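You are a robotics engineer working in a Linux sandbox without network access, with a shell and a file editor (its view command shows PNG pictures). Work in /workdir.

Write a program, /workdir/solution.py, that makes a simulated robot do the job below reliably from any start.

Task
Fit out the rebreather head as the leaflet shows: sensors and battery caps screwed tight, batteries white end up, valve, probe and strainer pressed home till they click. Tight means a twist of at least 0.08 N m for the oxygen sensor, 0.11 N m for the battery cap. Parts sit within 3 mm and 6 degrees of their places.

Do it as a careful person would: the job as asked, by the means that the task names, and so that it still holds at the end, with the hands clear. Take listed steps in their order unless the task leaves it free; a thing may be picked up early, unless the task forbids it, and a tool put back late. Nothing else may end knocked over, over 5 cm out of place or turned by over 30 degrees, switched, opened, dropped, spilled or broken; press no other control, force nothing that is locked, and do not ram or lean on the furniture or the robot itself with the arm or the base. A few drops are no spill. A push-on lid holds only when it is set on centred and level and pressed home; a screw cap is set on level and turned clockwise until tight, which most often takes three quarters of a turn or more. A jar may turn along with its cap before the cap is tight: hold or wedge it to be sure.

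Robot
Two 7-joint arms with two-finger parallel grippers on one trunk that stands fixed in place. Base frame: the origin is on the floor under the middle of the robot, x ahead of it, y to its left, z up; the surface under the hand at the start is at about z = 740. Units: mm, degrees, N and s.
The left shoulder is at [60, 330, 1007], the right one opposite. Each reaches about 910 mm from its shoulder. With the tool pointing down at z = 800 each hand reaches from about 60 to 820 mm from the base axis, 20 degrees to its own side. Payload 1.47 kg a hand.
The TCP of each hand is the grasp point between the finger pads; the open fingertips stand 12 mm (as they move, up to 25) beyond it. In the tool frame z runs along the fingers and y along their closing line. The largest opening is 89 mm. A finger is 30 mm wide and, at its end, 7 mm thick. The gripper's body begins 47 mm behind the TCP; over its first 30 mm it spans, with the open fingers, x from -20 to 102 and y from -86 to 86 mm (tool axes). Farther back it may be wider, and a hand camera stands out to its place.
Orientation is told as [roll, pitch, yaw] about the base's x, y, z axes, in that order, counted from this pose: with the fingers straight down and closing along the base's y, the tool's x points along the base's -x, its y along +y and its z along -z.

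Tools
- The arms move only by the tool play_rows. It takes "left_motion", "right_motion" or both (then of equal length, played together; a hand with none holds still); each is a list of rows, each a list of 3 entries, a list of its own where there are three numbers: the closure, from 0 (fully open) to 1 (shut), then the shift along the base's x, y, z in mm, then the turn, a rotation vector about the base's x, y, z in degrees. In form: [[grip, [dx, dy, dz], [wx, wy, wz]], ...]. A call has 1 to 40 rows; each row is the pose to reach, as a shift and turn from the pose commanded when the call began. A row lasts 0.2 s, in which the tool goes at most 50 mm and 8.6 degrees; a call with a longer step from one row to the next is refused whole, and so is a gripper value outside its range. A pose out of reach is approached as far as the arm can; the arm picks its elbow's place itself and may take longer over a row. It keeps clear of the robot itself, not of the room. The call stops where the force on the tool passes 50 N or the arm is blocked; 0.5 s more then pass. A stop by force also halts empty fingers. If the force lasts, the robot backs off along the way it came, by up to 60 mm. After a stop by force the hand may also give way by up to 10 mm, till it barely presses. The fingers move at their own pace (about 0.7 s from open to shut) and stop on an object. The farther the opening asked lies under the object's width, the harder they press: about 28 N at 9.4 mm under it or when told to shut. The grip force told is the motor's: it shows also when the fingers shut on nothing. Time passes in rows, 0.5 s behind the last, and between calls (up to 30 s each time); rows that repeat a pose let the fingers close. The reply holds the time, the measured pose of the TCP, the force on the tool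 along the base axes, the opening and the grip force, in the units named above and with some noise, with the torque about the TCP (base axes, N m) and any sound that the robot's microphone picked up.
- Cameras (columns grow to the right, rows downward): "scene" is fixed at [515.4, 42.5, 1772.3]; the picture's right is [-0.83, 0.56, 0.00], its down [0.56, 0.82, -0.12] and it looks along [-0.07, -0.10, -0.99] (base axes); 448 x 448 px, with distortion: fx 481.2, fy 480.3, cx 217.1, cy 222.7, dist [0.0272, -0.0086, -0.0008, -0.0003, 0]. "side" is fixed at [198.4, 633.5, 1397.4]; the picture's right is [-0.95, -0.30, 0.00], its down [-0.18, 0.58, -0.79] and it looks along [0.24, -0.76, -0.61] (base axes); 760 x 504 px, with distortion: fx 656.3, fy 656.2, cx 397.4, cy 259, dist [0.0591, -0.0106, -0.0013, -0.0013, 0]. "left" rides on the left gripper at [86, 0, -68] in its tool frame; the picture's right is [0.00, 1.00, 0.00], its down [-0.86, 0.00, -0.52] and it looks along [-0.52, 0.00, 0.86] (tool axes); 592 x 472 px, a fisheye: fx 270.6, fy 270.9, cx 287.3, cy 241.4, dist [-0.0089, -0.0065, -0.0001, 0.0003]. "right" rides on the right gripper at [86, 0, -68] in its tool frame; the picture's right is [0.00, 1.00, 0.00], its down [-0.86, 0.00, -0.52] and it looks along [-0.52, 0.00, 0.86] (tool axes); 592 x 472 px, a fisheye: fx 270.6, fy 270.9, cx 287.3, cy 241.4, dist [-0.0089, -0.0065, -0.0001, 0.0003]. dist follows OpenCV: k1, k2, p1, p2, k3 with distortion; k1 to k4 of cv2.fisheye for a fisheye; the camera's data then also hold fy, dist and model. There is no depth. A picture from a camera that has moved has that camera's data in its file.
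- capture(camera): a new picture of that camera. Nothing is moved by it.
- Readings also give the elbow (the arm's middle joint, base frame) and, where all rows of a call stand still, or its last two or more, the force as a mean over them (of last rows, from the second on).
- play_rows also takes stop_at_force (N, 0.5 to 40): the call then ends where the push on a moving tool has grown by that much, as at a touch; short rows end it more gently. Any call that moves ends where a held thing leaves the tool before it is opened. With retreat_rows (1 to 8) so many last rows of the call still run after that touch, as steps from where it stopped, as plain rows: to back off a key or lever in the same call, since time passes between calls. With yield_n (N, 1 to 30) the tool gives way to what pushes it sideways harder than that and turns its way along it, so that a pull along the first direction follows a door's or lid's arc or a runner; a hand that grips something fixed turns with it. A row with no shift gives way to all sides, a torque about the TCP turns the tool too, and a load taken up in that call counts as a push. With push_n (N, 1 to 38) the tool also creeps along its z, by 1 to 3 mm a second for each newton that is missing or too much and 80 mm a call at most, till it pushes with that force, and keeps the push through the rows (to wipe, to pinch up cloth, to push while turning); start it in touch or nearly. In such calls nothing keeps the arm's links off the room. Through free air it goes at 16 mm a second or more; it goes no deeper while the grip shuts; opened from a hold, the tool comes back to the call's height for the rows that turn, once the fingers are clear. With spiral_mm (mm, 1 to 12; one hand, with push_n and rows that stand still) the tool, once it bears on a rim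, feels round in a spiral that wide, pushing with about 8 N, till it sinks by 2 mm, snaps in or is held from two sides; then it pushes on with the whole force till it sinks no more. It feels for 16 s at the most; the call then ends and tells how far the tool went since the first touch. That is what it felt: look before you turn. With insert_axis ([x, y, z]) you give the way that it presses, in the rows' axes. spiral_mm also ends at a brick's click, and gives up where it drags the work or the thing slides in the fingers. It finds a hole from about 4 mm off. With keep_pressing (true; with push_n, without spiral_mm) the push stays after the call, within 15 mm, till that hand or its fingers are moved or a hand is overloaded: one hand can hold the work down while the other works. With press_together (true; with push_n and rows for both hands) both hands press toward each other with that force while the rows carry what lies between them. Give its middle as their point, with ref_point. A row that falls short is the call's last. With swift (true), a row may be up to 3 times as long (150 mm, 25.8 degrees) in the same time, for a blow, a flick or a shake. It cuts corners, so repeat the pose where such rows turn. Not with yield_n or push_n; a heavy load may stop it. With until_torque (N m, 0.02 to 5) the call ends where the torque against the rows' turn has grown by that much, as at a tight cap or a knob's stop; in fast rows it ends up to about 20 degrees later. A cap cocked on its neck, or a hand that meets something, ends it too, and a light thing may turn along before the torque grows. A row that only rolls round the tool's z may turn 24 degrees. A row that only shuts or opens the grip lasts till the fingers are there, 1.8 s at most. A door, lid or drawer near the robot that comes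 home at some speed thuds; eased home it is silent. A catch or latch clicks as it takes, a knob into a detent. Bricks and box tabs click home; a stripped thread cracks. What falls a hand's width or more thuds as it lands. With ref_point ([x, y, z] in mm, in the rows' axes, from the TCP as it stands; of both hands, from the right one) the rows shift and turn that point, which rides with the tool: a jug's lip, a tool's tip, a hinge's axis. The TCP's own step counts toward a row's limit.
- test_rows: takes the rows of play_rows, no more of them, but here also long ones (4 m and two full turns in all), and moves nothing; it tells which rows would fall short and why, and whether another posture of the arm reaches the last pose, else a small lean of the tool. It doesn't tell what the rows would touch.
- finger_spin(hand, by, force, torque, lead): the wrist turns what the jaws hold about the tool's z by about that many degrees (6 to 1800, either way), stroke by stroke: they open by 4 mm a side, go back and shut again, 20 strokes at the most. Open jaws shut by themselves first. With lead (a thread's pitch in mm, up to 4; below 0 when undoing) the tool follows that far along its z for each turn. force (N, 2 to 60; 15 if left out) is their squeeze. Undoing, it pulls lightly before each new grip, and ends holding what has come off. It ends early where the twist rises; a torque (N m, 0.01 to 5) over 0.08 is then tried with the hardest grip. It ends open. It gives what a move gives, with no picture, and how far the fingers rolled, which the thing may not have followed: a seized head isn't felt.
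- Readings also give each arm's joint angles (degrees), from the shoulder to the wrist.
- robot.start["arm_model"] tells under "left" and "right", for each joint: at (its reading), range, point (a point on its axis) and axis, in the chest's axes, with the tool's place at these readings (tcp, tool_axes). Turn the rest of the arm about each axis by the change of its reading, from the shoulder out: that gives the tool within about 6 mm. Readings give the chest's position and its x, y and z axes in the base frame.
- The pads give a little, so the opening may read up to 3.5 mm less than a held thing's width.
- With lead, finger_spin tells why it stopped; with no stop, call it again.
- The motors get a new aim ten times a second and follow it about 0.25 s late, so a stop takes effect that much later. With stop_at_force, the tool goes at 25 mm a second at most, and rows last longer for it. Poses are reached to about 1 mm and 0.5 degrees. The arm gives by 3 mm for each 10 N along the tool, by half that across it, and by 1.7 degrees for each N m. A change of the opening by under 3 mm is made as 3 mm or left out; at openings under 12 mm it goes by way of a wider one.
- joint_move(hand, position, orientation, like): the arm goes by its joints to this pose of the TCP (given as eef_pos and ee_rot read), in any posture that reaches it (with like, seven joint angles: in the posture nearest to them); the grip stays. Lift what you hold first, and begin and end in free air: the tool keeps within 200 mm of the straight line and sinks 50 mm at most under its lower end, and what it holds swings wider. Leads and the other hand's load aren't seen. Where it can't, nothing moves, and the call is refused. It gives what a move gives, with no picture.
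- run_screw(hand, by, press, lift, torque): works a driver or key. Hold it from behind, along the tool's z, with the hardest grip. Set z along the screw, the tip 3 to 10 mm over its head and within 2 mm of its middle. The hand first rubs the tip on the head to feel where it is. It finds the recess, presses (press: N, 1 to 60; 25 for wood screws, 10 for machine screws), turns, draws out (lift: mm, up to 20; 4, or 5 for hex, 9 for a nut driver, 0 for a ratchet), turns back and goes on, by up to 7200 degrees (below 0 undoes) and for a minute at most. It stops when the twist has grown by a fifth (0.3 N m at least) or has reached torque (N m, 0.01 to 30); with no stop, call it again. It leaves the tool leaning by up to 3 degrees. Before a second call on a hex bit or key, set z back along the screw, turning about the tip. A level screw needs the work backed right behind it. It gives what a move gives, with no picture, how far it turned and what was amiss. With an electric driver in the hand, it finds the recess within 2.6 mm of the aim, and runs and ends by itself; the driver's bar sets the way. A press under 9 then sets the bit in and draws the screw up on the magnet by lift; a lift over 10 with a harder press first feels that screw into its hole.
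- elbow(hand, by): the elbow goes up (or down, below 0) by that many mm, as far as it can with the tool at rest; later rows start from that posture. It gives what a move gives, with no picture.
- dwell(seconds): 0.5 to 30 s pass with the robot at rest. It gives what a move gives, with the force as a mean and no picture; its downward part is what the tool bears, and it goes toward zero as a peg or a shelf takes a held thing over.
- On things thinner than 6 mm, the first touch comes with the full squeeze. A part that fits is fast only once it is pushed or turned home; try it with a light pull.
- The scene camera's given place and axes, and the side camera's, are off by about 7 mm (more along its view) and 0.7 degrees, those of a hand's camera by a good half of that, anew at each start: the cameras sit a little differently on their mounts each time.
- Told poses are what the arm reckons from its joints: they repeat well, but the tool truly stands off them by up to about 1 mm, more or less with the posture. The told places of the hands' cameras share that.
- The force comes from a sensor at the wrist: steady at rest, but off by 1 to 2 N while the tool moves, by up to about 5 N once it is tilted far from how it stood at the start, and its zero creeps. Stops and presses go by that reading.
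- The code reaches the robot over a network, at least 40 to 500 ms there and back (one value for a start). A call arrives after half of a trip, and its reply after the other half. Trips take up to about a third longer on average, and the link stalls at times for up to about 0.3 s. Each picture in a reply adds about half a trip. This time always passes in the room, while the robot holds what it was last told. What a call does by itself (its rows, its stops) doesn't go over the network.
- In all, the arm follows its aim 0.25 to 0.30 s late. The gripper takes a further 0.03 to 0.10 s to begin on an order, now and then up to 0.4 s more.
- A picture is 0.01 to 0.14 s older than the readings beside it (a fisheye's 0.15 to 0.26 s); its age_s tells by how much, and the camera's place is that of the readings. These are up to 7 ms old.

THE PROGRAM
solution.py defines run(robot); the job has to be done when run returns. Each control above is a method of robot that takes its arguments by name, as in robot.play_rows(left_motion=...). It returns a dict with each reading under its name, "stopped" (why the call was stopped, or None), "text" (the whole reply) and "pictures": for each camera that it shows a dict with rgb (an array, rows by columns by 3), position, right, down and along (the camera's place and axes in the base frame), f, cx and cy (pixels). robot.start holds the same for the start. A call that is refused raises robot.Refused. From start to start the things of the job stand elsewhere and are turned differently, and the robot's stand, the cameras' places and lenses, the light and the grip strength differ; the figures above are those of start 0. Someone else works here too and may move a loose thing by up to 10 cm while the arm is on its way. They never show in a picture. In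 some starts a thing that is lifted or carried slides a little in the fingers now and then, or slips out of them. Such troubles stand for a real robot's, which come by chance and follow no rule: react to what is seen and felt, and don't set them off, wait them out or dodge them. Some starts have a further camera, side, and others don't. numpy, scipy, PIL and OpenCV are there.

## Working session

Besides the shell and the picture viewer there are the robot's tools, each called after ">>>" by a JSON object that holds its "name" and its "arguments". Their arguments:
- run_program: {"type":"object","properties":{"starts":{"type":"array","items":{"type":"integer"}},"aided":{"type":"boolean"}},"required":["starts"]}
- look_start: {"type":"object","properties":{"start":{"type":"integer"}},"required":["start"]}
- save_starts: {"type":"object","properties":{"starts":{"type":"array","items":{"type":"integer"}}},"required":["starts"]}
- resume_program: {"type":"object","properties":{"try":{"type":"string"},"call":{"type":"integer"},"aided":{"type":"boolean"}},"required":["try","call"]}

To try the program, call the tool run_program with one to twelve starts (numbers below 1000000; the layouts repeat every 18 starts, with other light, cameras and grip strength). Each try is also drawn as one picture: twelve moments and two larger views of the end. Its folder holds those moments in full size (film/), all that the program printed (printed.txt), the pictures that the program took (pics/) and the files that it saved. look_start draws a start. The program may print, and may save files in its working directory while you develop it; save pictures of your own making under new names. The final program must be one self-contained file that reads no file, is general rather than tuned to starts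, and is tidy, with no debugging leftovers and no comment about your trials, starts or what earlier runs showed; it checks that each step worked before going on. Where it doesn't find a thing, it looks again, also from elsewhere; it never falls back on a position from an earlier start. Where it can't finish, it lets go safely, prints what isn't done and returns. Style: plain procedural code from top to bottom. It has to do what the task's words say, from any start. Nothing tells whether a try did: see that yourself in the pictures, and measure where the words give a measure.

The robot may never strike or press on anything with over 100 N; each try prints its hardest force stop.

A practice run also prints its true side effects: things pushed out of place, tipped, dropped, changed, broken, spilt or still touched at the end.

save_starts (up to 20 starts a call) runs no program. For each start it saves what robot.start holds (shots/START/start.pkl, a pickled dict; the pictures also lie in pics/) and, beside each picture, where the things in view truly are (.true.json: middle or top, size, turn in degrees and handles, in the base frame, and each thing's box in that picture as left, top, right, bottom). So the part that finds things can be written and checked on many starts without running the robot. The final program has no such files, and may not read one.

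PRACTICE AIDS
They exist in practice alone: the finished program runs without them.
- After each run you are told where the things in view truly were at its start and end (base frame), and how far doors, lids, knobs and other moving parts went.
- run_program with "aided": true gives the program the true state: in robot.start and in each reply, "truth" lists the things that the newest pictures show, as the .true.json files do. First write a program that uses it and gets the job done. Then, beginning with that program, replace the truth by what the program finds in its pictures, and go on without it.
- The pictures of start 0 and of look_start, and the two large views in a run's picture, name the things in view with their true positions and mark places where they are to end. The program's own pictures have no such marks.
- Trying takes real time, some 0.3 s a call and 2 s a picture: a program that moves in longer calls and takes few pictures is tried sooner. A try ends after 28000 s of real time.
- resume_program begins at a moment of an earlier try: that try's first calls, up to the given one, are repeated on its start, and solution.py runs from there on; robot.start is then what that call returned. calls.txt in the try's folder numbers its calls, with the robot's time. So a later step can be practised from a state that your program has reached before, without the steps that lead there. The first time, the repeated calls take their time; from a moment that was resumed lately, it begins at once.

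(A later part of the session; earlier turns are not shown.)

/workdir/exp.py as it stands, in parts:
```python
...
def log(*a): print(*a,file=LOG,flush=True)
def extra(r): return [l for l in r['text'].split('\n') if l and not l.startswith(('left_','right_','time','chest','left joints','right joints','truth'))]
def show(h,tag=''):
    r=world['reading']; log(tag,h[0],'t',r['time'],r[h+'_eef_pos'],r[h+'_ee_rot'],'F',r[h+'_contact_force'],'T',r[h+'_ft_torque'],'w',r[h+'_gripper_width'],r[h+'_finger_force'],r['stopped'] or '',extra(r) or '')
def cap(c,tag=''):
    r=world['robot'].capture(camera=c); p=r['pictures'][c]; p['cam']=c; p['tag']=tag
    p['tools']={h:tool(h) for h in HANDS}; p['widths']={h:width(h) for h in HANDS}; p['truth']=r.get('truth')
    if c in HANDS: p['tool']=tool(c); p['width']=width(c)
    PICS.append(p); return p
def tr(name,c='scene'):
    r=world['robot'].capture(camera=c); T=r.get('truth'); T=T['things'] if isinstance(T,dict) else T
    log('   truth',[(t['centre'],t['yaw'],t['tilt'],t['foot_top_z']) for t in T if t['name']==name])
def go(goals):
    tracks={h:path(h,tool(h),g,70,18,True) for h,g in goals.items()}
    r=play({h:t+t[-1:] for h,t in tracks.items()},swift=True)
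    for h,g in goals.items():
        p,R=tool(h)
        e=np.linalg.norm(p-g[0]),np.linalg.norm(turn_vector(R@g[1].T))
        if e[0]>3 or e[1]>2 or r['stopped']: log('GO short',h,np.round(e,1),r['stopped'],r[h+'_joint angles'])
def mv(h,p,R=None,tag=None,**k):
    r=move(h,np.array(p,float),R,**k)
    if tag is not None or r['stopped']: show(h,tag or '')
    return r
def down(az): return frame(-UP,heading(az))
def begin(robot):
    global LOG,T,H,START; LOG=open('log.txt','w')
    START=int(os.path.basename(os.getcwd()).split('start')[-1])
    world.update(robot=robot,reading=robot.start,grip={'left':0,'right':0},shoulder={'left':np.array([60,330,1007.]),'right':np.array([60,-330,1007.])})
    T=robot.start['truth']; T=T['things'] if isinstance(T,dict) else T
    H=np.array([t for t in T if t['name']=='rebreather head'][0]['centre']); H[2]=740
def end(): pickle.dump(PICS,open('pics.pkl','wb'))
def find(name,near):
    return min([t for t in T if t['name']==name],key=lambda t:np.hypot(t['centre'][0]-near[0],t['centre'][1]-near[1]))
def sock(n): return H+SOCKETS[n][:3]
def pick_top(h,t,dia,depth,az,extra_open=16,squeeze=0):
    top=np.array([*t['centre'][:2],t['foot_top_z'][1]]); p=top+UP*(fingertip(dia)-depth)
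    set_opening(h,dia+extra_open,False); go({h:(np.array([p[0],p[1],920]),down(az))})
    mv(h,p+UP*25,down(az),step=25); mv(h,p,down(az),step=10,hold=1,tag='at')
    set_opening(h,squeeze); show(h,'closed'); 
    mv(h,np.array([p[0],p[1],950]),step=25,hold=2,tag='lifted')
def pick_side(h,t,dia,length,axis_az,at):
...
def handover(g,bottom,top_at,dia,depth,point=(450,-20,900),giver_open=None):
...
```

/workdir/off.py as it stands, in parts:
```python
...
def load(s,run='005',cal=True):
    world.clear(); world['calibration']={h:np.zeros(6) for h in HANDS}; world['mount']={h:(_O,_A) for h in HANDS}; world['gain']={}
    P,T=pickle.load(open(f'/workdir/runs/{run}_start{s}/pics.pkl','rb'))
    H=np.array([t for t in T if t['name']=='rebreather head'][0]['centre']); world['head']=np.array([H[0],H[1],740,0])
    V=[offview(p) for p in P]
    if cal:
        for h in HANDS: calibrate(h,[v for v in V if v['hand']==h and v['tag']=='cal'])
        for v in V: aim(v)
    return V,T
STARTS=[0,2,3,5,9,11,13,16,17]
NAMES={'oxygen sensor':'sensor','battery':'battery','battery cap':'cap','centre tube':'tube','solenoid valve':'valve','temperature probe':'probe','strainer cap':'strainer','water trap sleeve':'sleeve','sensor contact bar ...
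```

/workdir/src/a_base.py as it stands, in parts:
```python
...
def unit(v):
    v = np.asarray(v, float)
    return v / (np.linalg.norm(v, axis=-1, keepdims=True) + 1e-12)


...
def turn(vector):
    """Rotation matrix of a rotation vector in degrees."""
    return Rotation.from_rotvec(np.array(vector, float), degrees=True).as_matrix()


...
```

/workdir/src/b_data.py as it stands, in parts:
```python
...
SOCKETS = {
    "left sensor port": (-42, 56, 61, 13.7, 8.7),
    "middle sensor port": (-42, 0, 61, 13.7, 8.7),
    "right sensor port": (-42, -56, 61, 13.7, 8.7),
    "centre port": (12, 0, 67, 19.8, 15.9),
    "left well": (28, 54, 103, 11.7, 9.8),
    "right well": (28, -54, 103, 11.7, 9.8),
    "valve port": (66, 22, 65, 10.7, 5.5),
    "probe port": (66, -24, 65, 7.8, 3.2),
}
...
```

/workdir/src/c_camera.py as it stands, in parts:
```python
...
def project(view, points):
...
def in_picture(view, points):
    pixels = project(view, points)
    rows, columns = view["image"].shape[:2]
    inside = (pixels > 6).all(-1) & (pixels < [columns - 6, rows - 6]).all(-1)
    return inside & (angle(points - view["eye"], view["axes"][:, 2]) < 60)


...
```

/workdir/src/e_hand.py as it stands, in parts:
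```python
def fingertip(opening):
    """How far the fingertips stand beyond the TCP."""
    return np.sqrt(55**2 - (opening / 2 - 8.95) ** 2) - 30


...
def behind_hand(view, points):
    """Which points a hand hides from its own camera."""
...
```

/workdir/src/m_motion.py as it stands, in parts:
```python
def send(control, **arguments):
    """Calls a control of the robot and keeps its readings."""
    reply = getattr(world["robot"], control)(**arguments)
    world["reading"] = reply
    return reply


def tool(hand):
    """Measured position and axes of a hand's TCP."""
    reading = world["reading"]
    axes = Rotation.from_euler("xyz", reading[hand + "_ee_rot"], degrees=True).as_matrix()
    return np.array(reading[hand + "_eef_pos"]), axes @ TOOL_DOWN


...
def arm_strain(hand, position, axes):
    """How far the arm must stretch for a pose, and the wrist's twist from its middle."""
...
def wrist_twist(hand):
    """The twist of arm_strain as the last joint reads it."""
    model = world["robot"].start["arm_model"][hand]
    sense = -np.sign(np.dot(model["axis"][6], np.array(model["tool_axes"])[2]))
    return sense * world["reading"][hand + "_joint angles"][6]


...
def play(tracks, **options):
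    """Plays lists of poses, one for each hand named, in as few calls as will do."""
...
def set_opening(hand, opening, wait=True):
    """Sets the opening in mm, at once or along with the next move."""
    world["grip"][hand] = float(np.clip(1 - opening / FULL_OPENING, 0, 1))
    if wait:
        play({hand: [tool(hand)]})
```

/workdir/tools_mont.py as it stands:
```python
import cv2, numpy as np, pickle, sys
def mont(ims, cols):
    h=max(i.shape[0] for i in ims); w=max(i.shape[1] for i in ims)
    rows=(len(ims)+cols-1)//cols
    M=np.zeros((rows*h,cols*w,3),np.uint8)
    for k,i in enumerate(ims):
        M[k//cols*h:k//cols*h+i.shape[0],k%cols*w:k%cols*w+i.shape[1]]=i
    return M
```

```bash
cd /workdir; python3 - <<'E'
s=open('exp.py').read()
s=s.replace("def extra(r): return [l for l in r['text'].split('\\n') if l and not l.startswith((","def extra(r): return [l[:150] for l in r['text'].split('\\n') if l and not l.startswith(('stopped',")
s=s.replace("r['stopped'] or ''","(r['stopped'] or '')[:90]")
s=s.replace("    log('   truth',[(t['centre'],t['yaw'],t['tilt'],t['foot_top_z']) for t in T if t['name']==name])","    log('   truth',[(t['centre'],t['yaw'],t['tilt'],t['foot_top_z']) for t in T if t['name'] in (name,'rebreather head') and t['centre'][2]>790],[l for l in r['text'].split('\\n') if 'heard' in l],r.get('heard'))\n    return T")
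s+='''
def head_now(c):
    T=world['robot'].capture(camera=c).get('truth'); T=T['things'] if isinstance(T,dict) else T
    t=[t for t in T if t['name']=='rebreather head'][0]; H[:2]=t['centre'][:2]; log('head',t['centre'],t['yaw'])
'''
open('exp.py','w').write(s)
E
cat > solution.py <<'E'
exec(open('/workdir/exp.py').read())
def press(h,tag,f=15,n=5,**k):
    r=play({h:[tool(h)]*n},push_n=f,**k); show(h,tag); return r
def E1():
    h='left'; sh=np.array([60,330,0.]); d=unit([648,-306,0]); az=np.degrees(np.arctan2(d[1],d[0])); R=down(az)
    log(world['reading']['chest position'],world['reading']['arm_model']['left']['point'][0])
    go({h:(sh+d*660+UP*930,R)}); show(h)
    for z in (930,):
      for r in (700,710,716,722,728,734):
        p=sh+d*r+UP*z; mv(h,p,R,hold=1); log(z,r,arm_strain(h,p,R),tool(h)[0]-p,world['reading']['stopped'],world['reading']['left_joint angles'],world['reading']['left_ee_rot'])
    for z in (872,):
      for r in (700,710,716,722,728,734):
        p=sh+d*r+UP*z; mv(h,p,R,hold=1); log(z,r,arm_strain(h,p,R),tool(h)[0]-p,world['reading']['stopped'],world['reading']['left_joint angles'],world['reading']['left_ee_rot'])
    p=sh+d*716+UP*872; mv(h,p,R,hold=1)
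    for a in (60,120,170,0,-60,-120,-170,0):
        mv(h,p,R@turn([0,0,a]),hold=1); log(a,tool(h)[0]-p,world['reading']['stopped'],world['reading']['left_joint angles'],world['reading']['left_ee_rot'])
def E2():
    h='right'
    pick_top(h,find('battery cap',(543,-176)),33,12,0)
    w=sock('right well'); z=fingertip(33)-12+28
    go({h:(np.array([w[0],w[1],950]),down(0))})
    for off in (3,2,1.2,0):
        mv(h,w+UP*(z+4)+[off,0,0],down(0),step=20,hold=1); mv(h,w+UP*(z-15)+[off,0,0],step=3,stop_at_force=4,tag='cap down %g'%off); log('   bottom',tool(h)[0][2]-z)
    send('finger_spin',hand=h,by=1800 ,torque=0.16,lead=1); show(h,'spin'); tr('battery cap',h); log(world['reading'].keys())
    for tq in (0.2,0.25,0.3,0.4,0.5,0.7):
        send('finger_spin',hand=h,by=120 ,torque=tq,lead=1); show(h,'spin %g'%tq); tr('battery cap',h)
def put_sensor(g,near,az,port,offs=(0,)):
    b=pick_side(g,find('oxygen sensor',near),29,52,az,11)
    h=handover(g,b,42,29,12); c=sock(port); z=fingertip(29)-12+42; R=down(0)
    go({h:(np.array([c[0],c[1],930]),R)})
    for off in offs:
        mv(h,c+UP*(z+4)+[off,0,0],R,step=20,hold=1); mv(h,c+UP*(z-15)+[off,0,0],step=3,stop_at_force=4,tag='sensor down %g'%off); log('   bottom',tool(h)[0][2]-z)
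    if tool(h)[0][2]-z>798.5: play({h:[tool(h)]*2},push_n=8,spiral_mm=4); show(h,'spiral')
    send('finger_spin',hand=h,by=1800 ,torque=0.12,lead=1); show(h,'spin'); tr('oxygen sensor',h)
    return h,c
def E3():
    h,c=put_sensor('left',(374,206),182,'middle sensor port',(3,2,1.2,-1.2,-2,0))
    for tq in (0.16,0.2,0.25,0.3,0.4,0.5):
        send('finger_spin',hand=h,by=120 ,torque=tq,lead=1); show(h,'spin %g'%tq); tr('oxygen sensor',h)
def E4():
    for name,az,dia,L,top_at,at,port in (('solenoid valve',-121,25,53,51,19,'valve port'),('temperature probe',71,15,49,49,16,'probe port')):
        T2=tr(name,'right'); t=[t for t in T2 if t['name']==name]; t=t[0] if t else find(name,(0,0))
        b=pick_side('right',t,dia,L,az,at)
        h=handover('right',b,top_at,dia,12); c=sock(port); z=fingertip(dia)-12+top_at; R=down(-90)
        go({h:(np.array([c[0],c[1],930]),R)})
        for off in (2,1.2,-1.2,0):
            mv(h,c+UP*(z+4)+[off,0,0],R,step=20,hold=1); mv(h,c+UP*(z-15)+[off,0,0],step=3,stop_at_force=4,tag='down %g'%off); log('   bottom',tool(h)[0][2]-z)
        tr(name,h)
        play({h:[tool(h)]*2},push_n=25,spiral_mm=4); show(h,'spiral'); tr(name,h)
        press(h,'yield',20,yield_n=2); tr(name,h)
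        set_opening(h,dia+12); mv(h,np.array([c[0],c[1],885]),tag='up'); tr(name,h); set_opening(h,0)
        mv(h,np.array([c[0],c[1],860]),step=3,stop_at_force=4,tag='top'); log('   top',tool(h)[0][2]-fingertip(0))
        for f in (20,30,36): press(h,'press %d'%f,f); tr(name,h)
        mv(h,np.array([c[0],c[1],950]),tag='up'); tr(name,h)
        go({h:(np.array([380,330*(1 if h=='left' else -1),1000.]),down(0))})
def E5():
    for g,near,az,port in (('left',(374,206),182,'right sensor port'),('left',(630,127),35,'left sensor port')):
        h,c=put_sensor(g,near,az,port)
        mv(h,np.array([c[0],c[1],950]),tag='up'); head_now(h); go({h:(np.array([380,-330,1000.]),down(0))})
    h='left'; t=find('sensor contact bar',(0,0)); p=np.array(t['centre'])+UP*(fingertip(24)-3)
    set_opening(h,40,False); R=down(-90); go({h:(np.array([p[0],p[1],920]),R)}); mv(h,p+UP*25,R); mv(h,p,R,step=10,hold=1); set_opening(h,0); show(h,'bar'); z=tool(h)[0][2]-763
    mv(h,np.array([p[0],p[1],930])); c=sock('middle sensor port'); go({h:(np.array([c[0],c[1],930]),R)}); cap(h,'bar high')
    for off,yaw in ((2,0),(1.2,0),(-1.2,0),(0,1),(0,2),(0,0)):
        Q=turn(yaw*UP)@R
        mv(h,np.array([c[0]+off,c[1],849+z]),Q,hold=1); cap(h,'bar'); mv(h,np.array([c[0]+off,c[1],828+z]),Q,step=3,stop_at_force=4,tag='bar down %g %g'%(off,yaw)); log('   bottom',tool(h)[0][2]-z)
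    if tool(h)[0][2]-z>843: play({h:[tool(h)]*2},push_n=8,spiral_mm=4); show(h,'spiral')
    for f in (8,15,22): press(h,'press %d'%f,f); tr('sensor contact bar',h)
    set_opening(h,40); mv(h,np.array([c[0],c[1],950]),tag='up'); tr('sensor contact bar',h); cap(h,'after bar')
def run(robot):
    begin(robot)
    try: {7:E1,72:E2,90:E3,108:E4,126:E5}[START]()
    finally: end()
E
```

```text
(no output)
```

>>> {"name": "run_program", "arguments": {"starts": [7,72,90,108,126], "aided": true}}

```text
start 7: the program ran to its end; ended at 41 s after 22 calls; force stops 0; side effects: none; picture: runs/007_start7/film.png
truly, at the start (base frame, mm): sensor contact bar middle [640.0, 165.0, 769.0], turned -90.0 degrees; battery middle [528.0, -236.0, 783.0], turned 69.0 degrees; battery middle [721.0, -252.0, 783.0], turned -17.0 degrees; centre tube middle [706.0, 195.0, 791.0], turned 134.0 degrees; water trap sleeve middle [720.0, 125.0, 769.0], turned 90.0 degrees; oxygen sensor middle [780.0, 224.0, 766.0], turned 0.0 degrees; oxygen sensor middle [521.0, 225.0, 765.0], turned -52.0 degrees; oxygen sensor middle [486.0, -75.0, 755.0], turned -150.0 degrees; battery cap middle [716.0, -151.0, 765.0], turned -84.0 degrees; battery cap middle [672.0, -264.0, 765.0], turned 147.0 degrees; solenoid valve middle [626.0, -167.0, 763.0], turned 69.0 degrees; temperature probe middle [768.0, -285.0, 759.0], turned 79.0 degrees; strainer cap middle [599.0, -239.0, 759.0], turned 70.0 degrees; rebreather head middle [680.0, -30.0, 797.0], turned -90.0 degrees; rebreather job board middle [655.0, -30.0, 754.0], turned -90.0 degrees
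truly, at the end (base frame, mm): sensor contact bar middle [640.0, 165.0, 769.0], turned -90.0 degrees; battery middle [528.0, -236.0, 783.0], turned 69.0 degrees; battery middle [721.0, -252.0, 783.0], turned -17.0 degrees; centre tube middle [706.0, 195.0, 791.0], turned 134.0 degrees; water trap sleeve middle [720.0, 125.0, 769.0], turned 90.0 degrees; oxygen sensor middle [780.0, 224.0, 766.0], turned 0.0 degrees; oxygen sensor middle [521.0, 225.0, 765.0], turned -52.0 degrees; oxygen sensor middle [486.0, -75.0, 755.0], turned -150.0 degrees; battery cap middle [716.0, -151.0, 765.0], turned -84.0 degrees; battery cap middle [672.0, -264.0, 765.0], turned 147.0 degrees; solenoid valve middle [626.0, -167.0, 763.0], turned 69.0 degrees; temperature probe middle [768.0, -285.0, 759.0], turned 79.0 degrees; strainer cap middle [599.0, -239.0, 759.0], turned 70.0 degrees; rebreather head middle [680.0, -30.0, 797.0], turned -90.0 degrees; rebreather job board middle [655.0, -30.0, 754.0], turned -90.0 degrees; rebreather head leaflet middle [948.0, 22.0, 873.0], turned -97.0 degrees

start 72: the program ran to its end; ended at 194 s after 28 calls; force stops 0; side effects: none; picture: runs/007_start72/film.png
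truly, at the start (base frame, mm): sensor contact bar middle [490.0, 165.0, 769.0], turned -90.0 degrees; battery middle [468.0, -179.0, 783.0], turned 85.0 degrees; battery middle [368.0, -49.0, 783.0], turned 29.0 degrees; centre tube middle [539.0, 209.0, 791.0], turned -173.0 degrees; water trap sleeve middle [562.0, 106.0, 769.0], turned 156.0 degrees; oxygen sensor middle [412.0, -73.0, 766.0], turned 74.0 degrees; oxygen sensor middle [630.0, 127.0, 766.0], turned 125.0 degrees; oxygen sensor middle [374.0, 206.0, 765.0], turned 92.0 degrees; battery cap middle [543.0, -176.0, 765.0], turned -81.0 degrees; battery cap middle [383.0, -145.0, 765.0], turned -54.0 degrees; solenoid valve middle [519.0, -232.0, 764.0], turned -31.0 degrees; temperature probe middle [556.0, -224.0, 759.0], turned -19.0 degrees; strainer cap middle [615.0, -298.0, 759.0], turned 79.0 degrees; rebreather head middle [530.0, -30.0, 797.0], turned -90.0 degrees; rebreather job board middle [505.0, -30.0, 754.0], turned -90.0 degrees; rebreather head leaflet middle [776.0, -103.0, 873.0], turned -87.0 degrees
truly, at the end (base frame, mm): sensor contact bar middle [490.0, 165.0, 769.0], turned -90.0 degrees; battery middle [468.0, -179.0, 783.0], turned 85.0 degrees; battery middle [368.0, -49.0, 783.0], turned 29.0 degrees; centre tube middle [539.0, 209.0, 791.0], turned -173.0 degrees; water trap sleeve middle [562.0, 106.0, 769.0], turned 156.0 degrees; oxygen sensor middle [412.0, -73.0, 766.0], turned 74.0 degrees; oxygen sensor middle [630.0, 127.0, 766.0], turned 125.0 degrees; oxygen sensor middle [374.0, 206.0, 765.0], turned 92.0 degrees; battery cap middle [558.0, -84.0, 847.0], turned 126.0 degrees; battery cap middle [383.0, -145.0, 765.0], turned -54.0 degrees; solenoid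 valve middle [519.0, -232.0, 764.0], turned -31.0 degrees; temperature probe middle [556.0, -224.0, 759.0], turned -19.0 degrees; strainer cap middle [615.0, -298.0, 759.0], turned 79.0 degrees; rebreather head middle [530.0, -30.0, 797.0], turned -90.0 degrees; rebreather job board middle [505.0, -30.0, 754.0], turned -90.0 degrees; rebreather head leaflet middle [776.0, -103.0, 873.0], turned -87.0 degrees

start 90: the program ran to its end; ended at 200 s after 46 calls; force stops 0; side effects: none; picture: runs/007_start90/film.png
truly, at the start (base frame, mm): sensor contact bar middle [490.0, 165.0, 769.0], turned -90.0 degrees; battery middle [468.0, -179.0, 783.0], turned 85.0 degrees; battery middle [368.0, -49.0, 783.0], turned 29.0 degrees; centre tube middle [539.0, 209.0, 791.0], turned -173.0 degrees; water trap sleeve middle [562.0, 106.0, 769.0], turned 156.0 degrees; oxygen sensor middle [412.0, -73.0, 766.0], turned 74.0 degrees; oxygen sensor middle [630.0, 127.0, 766.0], turned 125.0 degrees; oxygen sensor middle [374.0, 206.0, 765.0], turned 92.0 degrees; battery cap middle [543.0, -176.0, 765.0], turned -81.0 degrees; battery cap middle [383.0, -145.0, 765.0], turned -54.0 degrees; solenoid valve middle [519.0, -232.0, 764.0], turned -31.0 degrees; temperature probe middle [556.0, -224.0, 759.0], turned -19.0 degrees; strainer cap middle [615.0, -298.0, 759.0], turned 79.0 degrees; rebreather head middle [530.0, -30.0, 797.0], turned -90.0 degrees; rebreather job board middle [505.0, -30.0, 754.0], turned -90.0 degrees; rebreather head leaflet middle [776.0, -103.0, 873.0], turned -87.0 degrees
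truly, at the end (base frame, mm): sensor contact bar middle [490.0, 165.0, 769.0], turned -90.0 degrees; battery middle [468.0, -179.0, 783.0], turned 85.0 degrees; battery middle [368.0, -49.0, 783.0], turned 29.0 degrees; centre tube middle [539.0, 209.0, 791.0], turned -173.0 degrees; water trap sleeve middle [562.0, 106.0, 769.0], turned 156.0 degrees; oxygen sensor middle [412.0, -73.0, 766.0], turned 74.0 degrees; oxygen sensor middle [630.0, 127.0, 766.0], turned 125.0 degrees; oxygen sensor middle [484.0, -31.0, 819.0], turned 106.0 degrees; battery cap middle [543.0, -176.0, 765.0], turned -81.0 degrees; battery cap middle [383.0, -145.0, 765.0], turned -54.0 degrees; solenoid valve middle [519.0, -232.0, 764.0], turned -31.0 degrees; temperature probe middle [556.0, -224.0, 759.0], turned -19.0 degrees; strainer cap middle [615.0, -298.0, 759.0], turned 79.0 degrees; rebreather head middle [526.0, -31.0, 797.0], turned -89.0 degrees; rebreather job board middle [505.0, -30.0, 754.0], turned -90.0 degrees; rebreather head leaflet middle [776.0, -103.0, 873.0], turned -87.0 degrees

start 108: the program ran to its end; ended at 127 s after 94 calls; force stops 0; side effects: none; picture: runs/007_start108/film.png
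truly, at the start (base frame, mm): sensor contact bar middle [490.0, 165.0, 769.0], turned -90.0 degrees; battery middle [468.0, -179.0, 783.0], turned 85.0 degrees; battery middle [368.0, -49.0, 783.0], turned 29.0 degrees; centre tube middle [539.0, 209.0, 791.0], turned -173.0 degrees; water trap sleeve middle [562.0, 106.0, 769.0], turned 156.0 degrees; oxygen sensor middle [412.0, -73.0, 766.0], turned 74.0 degrees; oxygen sensor middle [630.0, 127.0, 766.0], turned 125.0 degrees; oxygen sensor middle [374.0, 206.0, 765.0], turned 92.0 degrees; battery cap middle [543.0, -176.0, 765.0], turned -81.0 degrees; battery cap middle [383.0, -145.0, 765.0], turned -54.0 degrees; solenoid valve middle [519.0, -232.0, 764.0], turned -31.0 degrees; temperature probe middle [556.0, -224.0, 759.0], turned -19.0 degrees; strainer cap middle [615.0, -298.0, 759.0], turned 79.0 degrees; rebreather head middle [530.0, -30.0, 797.0], turned -90.0 degrees; rebreather job board middle [505.0, -30.0, 754.0], turned -90.0 degrees; rebreather head leaflet middle [776.0, -103.0, 873.0], turned -87.0 degrees
truly, at the end (base frame, mm): sensor contact bar middle [490.0, 165.0, 769.0], turned -90.0 degrees; battery middle [468.0, -179.0, 783.0], turned 85.0 degrees; battery middle [368.0, -49.0, 783.0], turned 29.0 degrees; centre tube middle [539.0, 209.0, 791.0], turned -173.0 degrees; water trap sleeve middle [562.0, 106.0, 769.0], turned 156.0 degrees; oxygen sensor middle [412.0, -73.0, 766.0], turned 74.0 degrees; oxygen sensor middle [630.0, 127.0, 766.0], turned 125.0 degrees; oxygen sensor middle [374.0, 206.0, 765.0], turned 92.0 degrees; battery cap middle [543.0, -176.0, 765.0], turned -81.0 degrees; battery cap middle [383.0, -145.0, 765.0], turned -54.0 degrees; solenoid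 valve middle [596.0, -8.0, 820.0], turned 170.0 degrees; temperature probe middle [597.0, -54.0, 816.0], turned -143.0 degrees; strainer cap middle [615.0, -298.0, 759.0], turned 79.0 degrees; blue hose middle [652.0, -455.0, 744.0]; rebreather head middle [531.0, -30.0, 797.0], turned -90.0 degrees; rebreather job board middle [505.0, -30.0, 754.0], turned -90.0 degrees

start 126: the program ran to its end; ended at 164 s after 87 calls; force stops 0; side effects: none; picture: runs/007_start126/film.png
truly, at the start (base frame, mm): sensor contact bar middle [490.0, 165.0, 769.0], turned -90.0 degrees; battery middle [468.0, -179.0, 783.0], turned 85.0 degrees; battery middle [368.0, -49.0, 783.0], turned 29.0 degrees; centre tube middle [539.0, 209.0, 791.0], turned -173.0 degrees; water trap sleeve middle [562.0, 106.0, 769.0], turned 156.0 degrees; oxygen sensor middle [412.0, -73.0, 766.0], turned 74.0 degrees; oxygen sensor middle [630.0, 127.0, 766.0], turned 125.0 degrees; oxygen sensor middle [374.0, 206.0, 765.0], turned 92.0 degrees; battery cap middle [543.0, -176.0, 765.0], turned -81.0 degrees; battery cap middle [383.0, -145.0, 765.0], turned -54.0 degrees; solenoid valve middle [519.0, -232.0, 764.0], turned -31.0 degrees; temperature probe middle [556.0, -224.0, 759.0], turned -19.0 degrees; strainer cap middle [615.0, -298.0, 759.0], turned 79.0 degrees; rebreather head middle [530.0, -30.0, 797.0], turned -90.0 degrees; rebreather job board middle [505.0, -30.0, 754.0], turned -90.0 degrees; rebreather head leaflet middle [776.0, -103.0, 873.0], turned -87.0 degrees
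truly, at the end (base frame, mm): sensor contact bar middle [481.0, -36.0, 827.0], turned -91.0 degrees; battery middle [468.0, -179.0, 783.0], turned 85.0 degrees; battery middle [368.0, -49.0, 783.0], turned 29.0 degrees; centre tube middle [539.0, 209.0, 791.0], turned -173.0 degrees; water trap sleeve middle [562.0, 106.0, 769.0], turned 156.0 degrees; oxygen sensor middle [412.0, -73.0, 766.0], turned 74.0 degrees; oxygen sensor middle [612.0, 176.0, 766.0], turned -106.0 degrees; oxygen sensor middle [479.0, -91.0, 819.0], turned 111.0 degrees; battery cap middle [543.0, -176.0, 765.0], turned -81.0 degrees; battery cap middle [383.0, -145.0, 765.0], turned -54.0 degrees; solenoid valve middle [519.0, -232.0, 764.0], turned -31.0 degrees; temperature probe middle [556.0, -224.0, 759.0], turned -19.0 degrees; strainer cap middle [615.0, -298.0, 759.0], turned 79.0 degrees; rebreather head middle [522.0, -35.0, 797.0], turned -91.0 degrees; rebreather job board middle [505.0, -30.0, 754.0], turned -90.0 degrees; rebreather head leaflet middle [776.0, -103.0, 873.0], turned -87.0 degrees
```

```bash
cd /workdir; f(){ sed -e "s/stopped in row \([0-9]*\) ([a-z]* hand): the force on the tool changed by as much as was ask.*/TOUCH/" -e "s/ T \[[^]]*\] w/ w/" $1 | grep -v "^giver\|^recv\|^at \|^closed\|^up \|^lifted" | cut -c1-260; }; for s in 7 72 90; do f runs/007_start$s/log.txt; echo; done
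```

```text
[0.1, -0.1, 1007.1] [60.0, 330.0, 0.0]
 l t 2.8 [656.7, 47.9, 930.3] [0.0, 0.0, 154.8] F [0.0, -0.4, -0.3] w 88.9 0.1  
930 700 (array(646.7), array(-0.)) [-0.2  0.6 -1.1] None [30.7, 60.2, -18.3, 32.5, 15.8, 88.7, -4.2] [0.0, -0.1, 154.8]
930 710 (array(656.4), array(-0.)) [-6.7  3.5  0.2] None [29.2, 64.2, -17.9, 24.6, 16.0, 92.1, -3.4] [0.0, 0.1, 154.8]
930 716 (array(662.2), array(0.)) [-12.    5.4  -0.5] None [29.1, 64.7, -17.7, 23.9, 16.0, 92.3, -3.3] [0.0, 0.1, 154.8]
930 722 (array(668.), array(0.)) [-16.8   8.1  -0.6] None [28.9, 65.1, -17.4, 23.2, 15.8, 92.4, -3.2] [0.0, 0.2, 154.7]
930 728 (array(673.8), array(0.)) [-22.2  10.9  -0.8] None [28.8, 65.1, -17.4, 23.1, 15.7, 92.5, -3.2] [0.0, 0.2, 154.7]
930 734 (array(679.6), array(-0.)) [-27.6  13.4  -0.7] None [28.8, 65.1, -17.4, 23.1, 15.7, 92.5, -3.2] [0.0, 0.2, 154.7]
872 700 (array(634.), array(0.)) [-0.2 -0.6 -0.7] None [32.5, 57.2, -16.4, 47.6, 14.1, 76.6, -5.1] [0.0, 0.1, 154.7]
872 710 (array(643.8), array(-0.)) [0.3 0.2 0.3] None [30.7, 62.4, -15.8, 37.7, 14.1, 80.9, -4.2] [0.0, 0.2, 154.7]
872 716 (array(649.7), array(0.)) [-2.3  0.8 -0.5] None [27.5, 71.9, -13.4, 19.8, 12.8, 89.1, -2.4] [0.1, -0.3, 154.6]
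872 722 (array(655.6), array(0.)) [-7.8  3.4 -0.5] None [27.5, 71.8, -13.4, 19.8, 12.8, 89.1, -2.4] [0.1, -0.3, 154.6]
872 728 (array(661.5), array(0.)) [-12.4   6.4  -0.6] None [27.6, 71.1, -13.3, 21.2, 12.7, 88.5, -2.5] [0.1, -0.2, 154.6]
872 734 (array(667.5), array(0.)) [-17.8   9.   -0.7] None [27.6, 71.2, -13.3, 21.1, 12.7, 88.5, -2.5] [0.1, -0.2, 154.6]
60 [-0.8  0.6  0.2] None [25.5, 73.4, -2.0, 16.4, 2.0, 90.0, -41.7] [-0.1, 0.2, 113.3]
120 [-0.5 -0.1 -0.5] None [24.1, 69.6, 5.7, 23.8, -5.2, 86.7, -118.6] [-0.1, 0.1, 35.1]
170 [-0.2  0.2  0.5] None [23.1, 70.8, 11.7, 21.6, -11.1, 87.9, -168.1] [0.0, -0.1, -15.5]
0 [-0.8 -0.1 -0.7] None [25.8, 70.7, -3.1, 21.6, 3.0, 87.7, -0.4] [0.1, 0.0, 154.9]
-60 [-0.8  0.9 -0.3] None [25.9, 69.9, -3.3, 23.0, 3.3, 87.2, 59.3] [0.0, -0.1, -145.3]
-120 [-0.3  0.7  0. ] None [25.9, 71.1, -4.0, 20.7, 3.9, 88.1, 78.0] [0.1, -0.1, -126.5]
-170 [-0.4  0.4 -0.5] None [27.9, 69.1, -12.4, 25.0, 11.7, 86.4, 167.4] [-0.1, -0.1, -35.4]
0 [-0.3  0.2  0.8] None [24.1, 68.5, 4.9, 25.5, -4.4, 85.9, 1.1] [0.1, 0.2, 154.9]

cap down 3 r t 17.4 [561.2, -83.3, 883.2] [-0.1, -0.1, -179.9] F [0.4, -0.5, 0.0] w 32.3 27.5 TOUCH
   bottom 842.7206690569717
cap down 2 r t 20.2 [560.8, -84.0, 882.5] [-0.1, -0.1, 179.7] F [0.4, -0.3, -0.4] w 32.3 28.3 TOUCH
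   bottom 842.0206690569717
cap down 1.2 r t 23.3 [559.1, -83.6, 877.4] [-0.1, 0.2, -179.9] F [0.8, -0.6, 0.4] w 32.3 27.6 TOUCH
   bottom 836.9206690569716
cap down 0 r t 26.0 [557.3, -84.3, 883.9] [0.4, -0.2, -179.8] F [-0.1, -0.8, 0.1] w 32.0 28.0 TOUCH
   bottom 843.4206690569716
spin r t 89.9 [557.5, -83.8, 881.3] [0.6, -0.3, 21.1] F [0.6, 0.1, 0.1] w 48.8 0.1  ['fingers rolled: 1060.0', 'strokes: 7']
   truth [([558.0, -84.0, 848.0], -54.0, 0, [834.0, 862.0]), ([530.0, -30.0, 797.0], -90.0, 0, [751.0, 843.0])] [] None
dict_keys(['stopped', 'text', 'time', 'left_eef_pos', 'left_ee_rot', 'left_contact_force', 'left_mean force', 'left_ft_torque', 'left_gripper_width', 'left_finger_force', 'left_joint angles', 'left_elbow', 'right_eef_pos', 'right_ee_rot', 'right_contact_force'
spin 0.2 r t 113.3 [557.2, -84.0, 881.5] [-0.6, -0.8, 80.9] F [0.4, -0.4, -0.2] w 47.7 0.1  ['fingers rolled: 120.0', 'strokes: 3']
   truth [([558.0, -84.0, 847.0], -174.0, 0, [833.0, 861.0]), ([530.0, -30.0, 797.0], -90.0, 0, [751.0, 843.0])] [] None
spin 0.25 r t 136.2 [557.3, -84.1, 881.4] [-1.4, -0.1, 129.8] F [0.2, -0.4, 0.3] w 47.7 0.1 the twist at the wrist rose to the torque asked for ['fingers rolled: 60.0', 'strokes: 3']
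   truth [([558.0, -84.0, 847.0], 126.0, 0, [833.0, 861.0]), ([530.0, -30.0, 797.0], -90.0, 0, [751.0, 843.0])] [] None
spin 0.3 r t 149.0 [557.0, -83.7, 881.6] [-1.4, -0.1, 121.8] F [0.5, -0.2, -0.1] w 47.7 0.1 the twist at the wrist rose to the torque asked for ['fingers rolled: 1.0', 'strokes: 2']
   truth [([558.0, -84.0, 847.0], 127.0, 0, [833.0, 861.0]), ([530.0, -30.0, 797.0], -90.0, 0, [751.0, 843.0])] [] None
spin 0.4 r t 162.1 [557.0, -83.8, 881.5] [-1.4, -0.1, 111.4] F [0.7, -0.3, 0.0] w 47.7 0.0 the twist at the wrist rose to the torque asked for ['fingers rolled: 1.0', 'strokes: 2']
   truth [([558.0, -84.0, 847.0], 128.0, 0, [833.0, 861.0]), ([530.0, -30.0, 797.0], -90.0, 0, [751.0, 843.0])] [] None
spin 0.5 r t 175.5 [557.0, -83.4, 881.6] [-1.4, -0.8, 87.2] F [0.3, -0.2, 0.3] w 47.7 0.0 the twist at the wrist rose to the torque asked for ['fingers rolled: 10.0', 'strokes: 2']
   truth [([558.0, -84.0, 847.0], 129.0, 0, [833.0, 861.0]), ([530.0, -30.0, 797.0], -90.0, 0, [751.0, 843.0])] [] None
spin 0.7 r t 193.1 [557.5, -83.7, 882.3] [-0.3, -1.5, 28.2] F [0.4, -0.4, 0.0] w 47.7 0.0  ['fingers rolled: 120.0', 'strokes: 2']
   truth [([558.0, -84.0, 847.0], 126.0, 0, [833.0, 861.0]), ([530.0, -30.0, 797.0], -90.0, 0, [751.0, 843.0])] [] None

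sensor down 3 r t 28.8 [491.3, -29.9, 855.2] [-0.1, -0.2, -179.9] F [-0.1, -0.2, 0.7] w 28.3 28.1 TOUCH
   bottom 800.4807392228295
sensor down 2 r t 31.1 [490.6, -29.9, 855.0] [0.0, 0.0, 179.9] F [-0.1, 0.0, 0.2] w 28.3 27.0 TOUCH
   bottom 800.2807392228294
sensor down 1.2 r t 33.6 [488.6, -29.8, 853.7] [0.0, -0.1, 179.9] F [-0.7, -0.4, 0.3] w 28.3 28.3 TOUCH
   bottom 798.9807392228295
sensor down -1.2 r t 36.3 [487.7, -30.2, 850.2] [0.2, 0.0, 179.9] F [0.2, -0.1, 0.1] w 28.3 27.6 TOUCH
   bottom 795.4807392228295
sensor down -2 r t 38.7 [485.5, -29.5, 855.0] [-0.3, 0.3, 179.9] F [0.1, 0.1, 0.4] w 28.3 27.3 TOUCH
   bottom 800.2807392228294
sensor down 0 r t 41.1 [489.1, -30.3, 855.4] [0.2, 0.0, -179.6] F [0.0, -0.1, 0.2] w 28.3 28.3 TOUCH
   bottom 800.6807392228294
spiral r t 52.7 [484.3, -31.2, 849.9] [0.7, -0.3, -179.9] F [0.3, -1.0, 1.5] w 28.3 28.2 stopped in row 2 (right hand): it sank and bears again, or is held from two sides; the com ['the right tool went since the first touch: [-4.5, -1.5, -5.0]']
spin r t 118.9 [484.9, -31.9, 849.5] [0.0, 0.8, 19.7] F [-0.3, -0.2, 0.1] w 42.4 0.1  ['fingers rolled: 1060.0', 'strokes: 7']
   truth [([485.0, -31.0, 819.0], 121.0, 0, [793.0, 845.0]), ([526.0, -31.0, 797.0], -89.0, 0, [751.0, 843.0])] [] None
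spin 0.16 r t 138.8 [484.7, -31.5, 849.4] [0.6, -0.3, 119.7] F [-0.2, -0.3, 0.0] w 42.4 0.0 the twist at the wrist rose to the torque asked for ['fingers rolled: 10.0', 'strokes: 2']
   truth [([484.0, -31.0, 819.0], 105.0, 0, [793.0, 845.0]), ([526.0, -31.0, 797.0], -89.0, 0, [751.0, 843.0])] [] None
spin 0.2 r t 150.8 [484.6, -31.4, 849.6] [0.5, -0.3, 111.9] F [-0.2, 0.0, 0.3] w 42.4 0.0 the twist at the wrist rose to the torque asked for ['fingers rolled: 1.0', 'strokes: 2']
   truth [([484.0, -31.0, 819.0], 104.0, 0, [793.0, 845.0]), ([526.0, -31.0, 797.0], -89.0, 0, [751.0, 843.0])] [] None
spin 0.25 r t 163.0 [484.9, -31.6, 849.7] [0.4, -0.4, 104.5] F [0.1, -0.2, 0.1] w 42.9 0.1 the twist at the wrist rose to the torque asked for ['fingers rolled: 1.0', 'strokes: 2']
   truth [([485.0, -31.0, 819.0], 105.0, 0, [793.0, 845.0]), ([526.0, -31.0, 797.0], -89.0, 0, [751.0, 843.0])] [] None
spin 0.3 r t 175.8 [484.8, -31.4, 849.9] [0.3, -0.5, 93.2] F [0.0, 0.0, 0.1] w 43.2 0.1 the twist at the wrist rose to the torque asked for ['fingers rolled: 7.0', 'strokes: 2']
   truth [([485.0, -31.0, 819.0], 106.0, 0, [793.0, 845.0]), ([526.0, -31.0, 797.0], -89.0, 0, [751.0, 843.0])] [] None
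spin 0.4 r t 187.8 [485.0, -30.9, 849.8] [0.2, -0.7, 80.7] F [0.2, -0.2, 0.2] w 42.9 0.0 the twist at the wrist rose to the torque asked for ['fingers rolled: 7.0', 'strokes: 2']
   truth [([484.0, -31.0, 819.0], 105.0, 0, [793.0, 845.0]), ([526.0, -31.0, 797.0], -89.0, 0, [751.0, 843.0])] [] None
spin 0.5 r t 200.2 [485.3, -31.0, 850.2] [0.0, -0.9, 59.7] F [0.0, -0.2, 0.1] w 42.9 0.1 the twist at the wrist rose to the torque asked for ['fingers rolled: 15.0', 'strokes: 2']
   truth [([484.0, -31.0, 819.0], 106.0, 0, [793.0, 845.0]), ([526.0, -31.0, 797.0], -89.0, 0, [751.0, 843.0])] [] None
```

```bash
cd /workdir; f(){ sed -e "s/stopped in row \([0-9]*\) ([a-z]* hand): the force on the tool changed by as much as was ask.*/TOUCH/" -e "s/ T \[[^]]*\] w/ w/" $1 | grep -v "^giver\|^recv\|^at \|^closed\|^up \|^lifted" | cut -c1-260; }; f runs/007_start108/log.txt; echo; f runs/007_start126/log.txt | head -14;  grep "^giver\|^recv\|^at \|^closed\|^lifted" runs/007_start126/log.txt | cut -c1-200 | tail -9
```

```text
   truth [([530.0, -30.0, 797.0], -90.0, 0, [751.0, 843.0])] [] None
down 2 l t 28.4 [596.8, -8.7, 869.2] [0.2, 0.2, 89.9] F [-1.0, -0.9, -0.2] w 24.4 28.1 TOUCH
   bottom 805.3146877571057
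down 1.2 l t 30.7 [598.3, -7.6, 870.9] [-0.2, -0.2, 89.9] F [0.2, 0.2, -0.5] w 24.4 27.0 TOUCH
   bottom 807.0146877571057
down -1.2 l t 33.1 [595.2, -7.9, 869.5] [-0.1, -0.2, 90.4] F [1.4, 0.2, -0.2] w 24.4 27.6 TOUCH
   bottom 805.6146877571057
down 0 l t 35.4 [595.7, -7.8, 869.0] [0.1, 0.1, 89.9] F [0.9, 0.3, -0.1] w 24.4 28.0 TOUCH
   bottom 805.1146877571057
   truth [([596.0, -7.0, 830.0], 170.0, 1, [803.0, 857.0]), ([530.0, -30.0, 797.0], -90.0, 0, [751.0, 843.0])] [] None
spiral l t 39.4 [596.5, -8.7, 856.4] [0.7, 0.3, 89.9] F [0.5, 0.5, 0.2] w 24.4 27.9 stopped in row 2 (left hand): it sank and bears again, or is held from two sides; the comm ['the left tool went since the first touch: [0.7, -1.0, -10.4]', 'heard: snap']
   truth [([596.0, -8.0, 819.0], 170.0, 0, [793.0, 846.0]), ([530.0, -30.0, 797.0], -90.0, 0, [751.0, 843.0])] [] None
yield l t 41.2 [596.6, -8.7, 856.3] [0.4, 0.7, 89.9] F [-1.0, 0.5, 16.6] w 24.4 27.7  
   truth [([596.0, -8.0, 819.0], 170.0, 0, [793.0, 846.0]), ([530.0, -30.0, 797.0], -90.0, 0, [751.0, 843.0])] [] None
   truth [([596.0, -8.0, 820.0], 170.0, 0, [793.0, 846.0]), ([530.0, -30.0, 797.0], -90.0, 0, [751.0, 843.0])] [] None
top l t 46.7 [593.0, -6.4, 870.6] [1.0, 0.0, 89.9] F [0.0, 0.1, 0.6] w 0.0 23.2 TOUCH
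   top 846.3330901930099
press 20 l t 48.3 [594.0, -7.0, 870.3] [0.6, 0.3, 89.9] F [-6.0, 3.5, 19.5] w 0.0 22.1  
   truth [([597.0, -8.0, 820.0], 170.0, 2, [793.0, 847.0]), ([530.0, -30.0, 797.0], -90.0, 0, [751.0, 843.0])] [] None
press 30 l t 50.1 [595.8, -7.8, 870.4] [0.3, 0.5, 89.9] F [-9.1, 5.1, 30.4] w 0.0 22.0  
   truth [([597.0, -9.0, 820.0], 170.0, 3, [792.0, 847.0]), ([530.0, -30.0, 797.0], -90.0, 0, [751.0, 843.0])] [] None
press 36 l t 51.9 [596.1, -8.0, 870.9] [0.0, 0.7, 89.8] F [-9.9, 5.6, 36.7] w 0.0 22.3  
   truth [([598.0, -9.0, 820.0], 170.0, 4, [792.0, 848.0]), ([530.0, -30.0, 797.0], -90.0, 0, [751.0, 843.0])] [] None
   truth [([596.0, -8.0, 820.0], 170.0, 1, [793.0, 846.0]), ([530.0, -30.0, 797.0], -90.0, 0, [751.0, 843.0])] [] None
   truth [([530.0, -30.0, 797.0], -90.0, 0, [751.0, 843.0])] [] None
GO short left [9.2 5.7] None [175.6, -69.8, -91.3, 67.1, -69.4, 94.0, -21.5]
down 2 l t 86.5 [596.9, -53.0, 864.5] [0.5, 3.0, 94.9] F [-0.3, 0.8, 0.3] w 14.8 27.5 TOUCH
   bottom 802.5191169587101
down 1.2 l t 88.5 [596.9, -52.6, 863.5] [0.4, 2.3, 93.9] F [-0.3, 1.1, 0.5] w 14.8 27.8 TOUCH
   bottom 801.5191169587101
down -1.2 l t 90.8 [596.2, -52.7, 862.1] [-0.2, 2.1, 93.9] F [0.4, 0.5, 0.9] w 14.8 28.3 TOUCH
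   bottom 800.1191169587102
down 0 l t 93.0 [596.8, -52.7, 859.8] [0.4, 2.2, 93.5] F [-1.0, -1.1, -2.2] w 14.8 27.7 TOUCH
   bottom 797.8191169587101
   truth [([597.0, -53.0, 824.0], -153.0, 2, [799.0, 849.0]), ([530.0, -30.0, 797.0], -90.0, 0, [751.0, 843.0])] [] None
spiral l t 110.6 [598.0, -51.7, 855.6] [0.8, 2.1, 93.6] F [-8.7, 2.2, 9.0] w 14.8 28.6  ['left hand out of reach, approached as far as the arm can: row 2 (row 2: joint 1 at its end (1 is at the shoulder); short by 0.0 mm and 0.0 degrees)', 'the left tool went 
   truth [([597.0, -53.0, 821.0], -143.0, 3, [796.0, 846.0]), ([531.0, -30.0, 797.0], -90.0, 0, [751.0, 843.0])] [] None
yield l t 112.3 [596.7, -52.1, 850.6] [-0.3, 2.5, 93.5] F [-2.1, -1.0, 12.6] w 14.8 27.9  ['heard: snap']
   truth [([597.0, -53.0, 817.0], -143.0, 2, [792.0, 841.0]), ([531.0, -30.0, 797.0], -90.0, 0, [751.0, 843.0])] [] None
   truth [([597.0, -53.0, 817.0], -143.0, 1, [792.0, 841.0]), ([531.0, -30.0, 797.0], -90.0, 0, [751.0, 843.0])] [] None
top l t 117.9 [595.5, -54.0, 865.6] [0.1, 2.2, 93.5] F [-0.2, 0.0, 0.3] w 0.0 22.2 TOUCH
   top 841.3330901930099
press 20 l t 119.6 [596.4, -54.4, 865.6] [-0.2, 2.4, 93.6] F [-2.8, 4.0, 19.2] w 0.0 21.5  
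   truth [([597.0, -54.0, 816.0], -143.0, 1, [792.0, 841.0]), ([531.0, -30.0, 797.0], -90.0, 0, [751.0, 843.0])] [] None
press 30 l t 121.4 [596.8, -55.3, 865.6] [-0.5, 2.4, 93.7] F [-4.5, 6.5, 30.2] w 0.0 22.2  
   truth [([597.0, -55.0, 816.0], -143.0, 2, [792.0, 841.0]), ([531.0, -30.0, 797.0], -90.0, 0, [751.0, 843.0])] [] None
press 36 l t 123.2 [596.9, -55.7, 865.6] [-0.7, 2.5, 93.7] F [-4.9, 7.3, 35.5] w 0.0 21.8  
   truth [([597.0, -55.0, 816.0], -142.0, 2, [792.0, 841.0]), ([531.0, -30.0, 797.0], -90.0, 0, [751.0, 843.0])] [] None
   truth [([597.0, -54.0, 816.0], -143.0, 0, [792.0, 841.0]), ([531.0, -30.0, 797.0], -90.0, 0, [751.0, 843.0])] [] None

sensor down 0 r t 29.3 [488.5, -85.9, 850.5] [-0.2, 0.0, 180.0] F [0.1, 0.3, 0.5] w 28.4 28.0 TOUCH
   bottom 795.7807392228294
spin r t 91.9 [487.1, -85.8, 847.9] [-0.2, 0.8, 9.5] F [-0.4, 0.1, -0.5] w 42.4 0.0  ['fingers rolled: 1070.0', 'strokes: 7']
   truth [([487.0, -86.0, 819.0], 111.0, 0, [793.0, 845.0]), ([529.0, -30.0, 797.0], -90.0, 0, [751.0, 843.0])] [] None
head [522.0, -35.0, 797.0] -91.0
sensor down 0 r t 125.3 [480.0, 21.2, 840.7] [0.0, -0.1, 179.9] F [-0.8, 0.2, -0.2] w 0.0 22.5  
   bottom 785.9807392228295
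spin r t 127.5 [480.0, 21.2, 840.3] [0.0, -0.1, 179.9] F [-0.7, 0.2, -0.1] w 0.0 22.4 the jaws are shut, and hold nothing ['fingers rolled: 0.0', 'strokes: 0']
   truth [([479.0, -90.0, 819.0], 111.0, 0, [793.0, 845.0]), ([522.0, -35.0, 797.0], -91.0, 0, [751.0, 843.0])] [] None
head [522.0, -35.0, 797.0] -91.0
bar l t 136.4 [490.2, 166.4, 790.1] [0.1, 0.0, 90.2] F [0.5, -0.2, -0.4] w 24.0 27.4  
bar down 2 0 l t 142.2 [482.7, -34.6, 871.2] [-0.1, 0.4, 90.0] F [0.2, 0.3, -0.6] w 24.0 28.1 TOUCH
   bottom 844.1
bar down 1.2 0 l t 144.7 [480.2, -34.6, 870.2] [0.1, -0.5, 90.0] F [-0.5, 0.7, 0.1] w 24.0 28.0 TOUCH
giver opened r t 19.8 [449.7, -30.6, 906.8] [-54.9, 0.1, -180.0] F [0.1, 0.2, 1.2] T [-0.17, 0.0, 0.01] w 28.4 27.6  
at l t 101.3 [617.4, 118.3, 778.0] [0.1, 0.0, 34.8] F [0.4, -0.1, 0.1] T [0.04, 0.06, 0.01] w 42.4 0.0  
closed l t 102.5 [617.6, 118.4, 778.3] [0.0, 0.1, 34.8] F [0.2, -0.1, 0.1] T [0.03, 0.03, 0.01] w 0.0 20.7  
lifted l t 105.0 [617.8, 118.4, 930.2] [0.0, 0.1, 34.8] F [0.3, -0.1, -0.1] T [0.03, 0.05, 0.01] w 0.0 21.0  
giver l t 109.6 [449.9, 12.8, 892.3] [-0.1, -35.0, -90.0] F [0.1, -0.3, -0.1] T [0.04, 0.01, -0.01] w 0.0 21.1  
recv at r t 112.6 [450.0, -30.2, 906.8] [-55.2, 0.4, -179.8] F [-0.9, 0.2, 1.5] T [-0.2, -0.08, -0.1] w 44.8 0.1  
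recv closed r t 114.5 [450.0, -30.5, 906.7] [-55.2, 0.4, -179.8] F [-0.9, 0.4, 1.6] T [-0.23, -0.08, -0.11] w 0.0 22.6  
giver l t 114.5 [449.9, 12.8, 892.4] [-0.1, -35.0, -90.0] F [0.3, -0.4, -0.3] T [0.04, 0.04, -0.02] w 0.0 20.5  
giver opened r t 115.5 [450.0, -30.5, 906.7] [-55.2, 0.4, -179.8] F [-0.7, 0.3, 1.4] T [-0.2, -0.06, -0.08] w 0.0 22.1  
```

```bash
cd /workdir
cat > t1.py <<'E'
exec(open('/workdir/off.py').read())
import pickle
D={}
for s in STARTS:
    V,T=load(s)
    D[s]=(V,T,dict(world['calibration']))
    print(s,[(NAMES[t['name']],t['tilt']) for t in T if t['name'] in NAMES and t['tilt']>3 and t['name'] not in('oxygen sensor','solenoid valve','temperature probe')])
pickle.dump({s:D[s][2] for s in D},open('cal005.pkl','wb'))
ims=[]
for s in STARTS:
    V,T,_=D[s]
    for t in T:
        if t['name'] in('centre tube','battery cap') and t['tilt']>45:
            c=np.array(t['centre'])
            vs=[v for v in V if in_picture(v,c) and not behind_hand(v,c)]
            vs.sort(key=lambda v:np.linalg.norm(v['eye']-c))
            for v in vs[:2]+[v for v in vs if v['tag'] in('s1','s2')][:2]:
                u=project(v,c); d=np.linalg.norm(v['eye']-c); h=int(270*(60 if t['name']=='centre tube' else 35)/d)
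                im=cv2.getRectSubPix(v['rgb'],(2*h,2*h),tuple(map(float,u)))
                im=cv2.resize(im,(200,200),interpolation=cv2.INTER_CUBIC)[:,:,::-1].copy(); cv2.putText(im,'%d %s %d'%(s,v['tag'][:6],d),(2,12),0,.4,(0,0,255)); ims.append(im)
cv2.imwrite('v/a.png',mont(ims,8))
E
time python3 t1.py
```

```text
0 []
2 [('battery', 90), ('tube', 96), ('strainer', 32)]
3 [('battery', 90), ('cap', 90)]
5 [('battery', 90), ('strainer', 20)]
9 [('battery', 90), ('cap', 90), ('cap', 90), ('strainer', 33)]
11 [('tube', 96)]
13 [('strainer', 29)]
16 [('tube', 96), ('sleeve', 17)]
17 [('cap', 90)]
real	0m14.585s
user	0m12.921s
sys	0m6.763s
```

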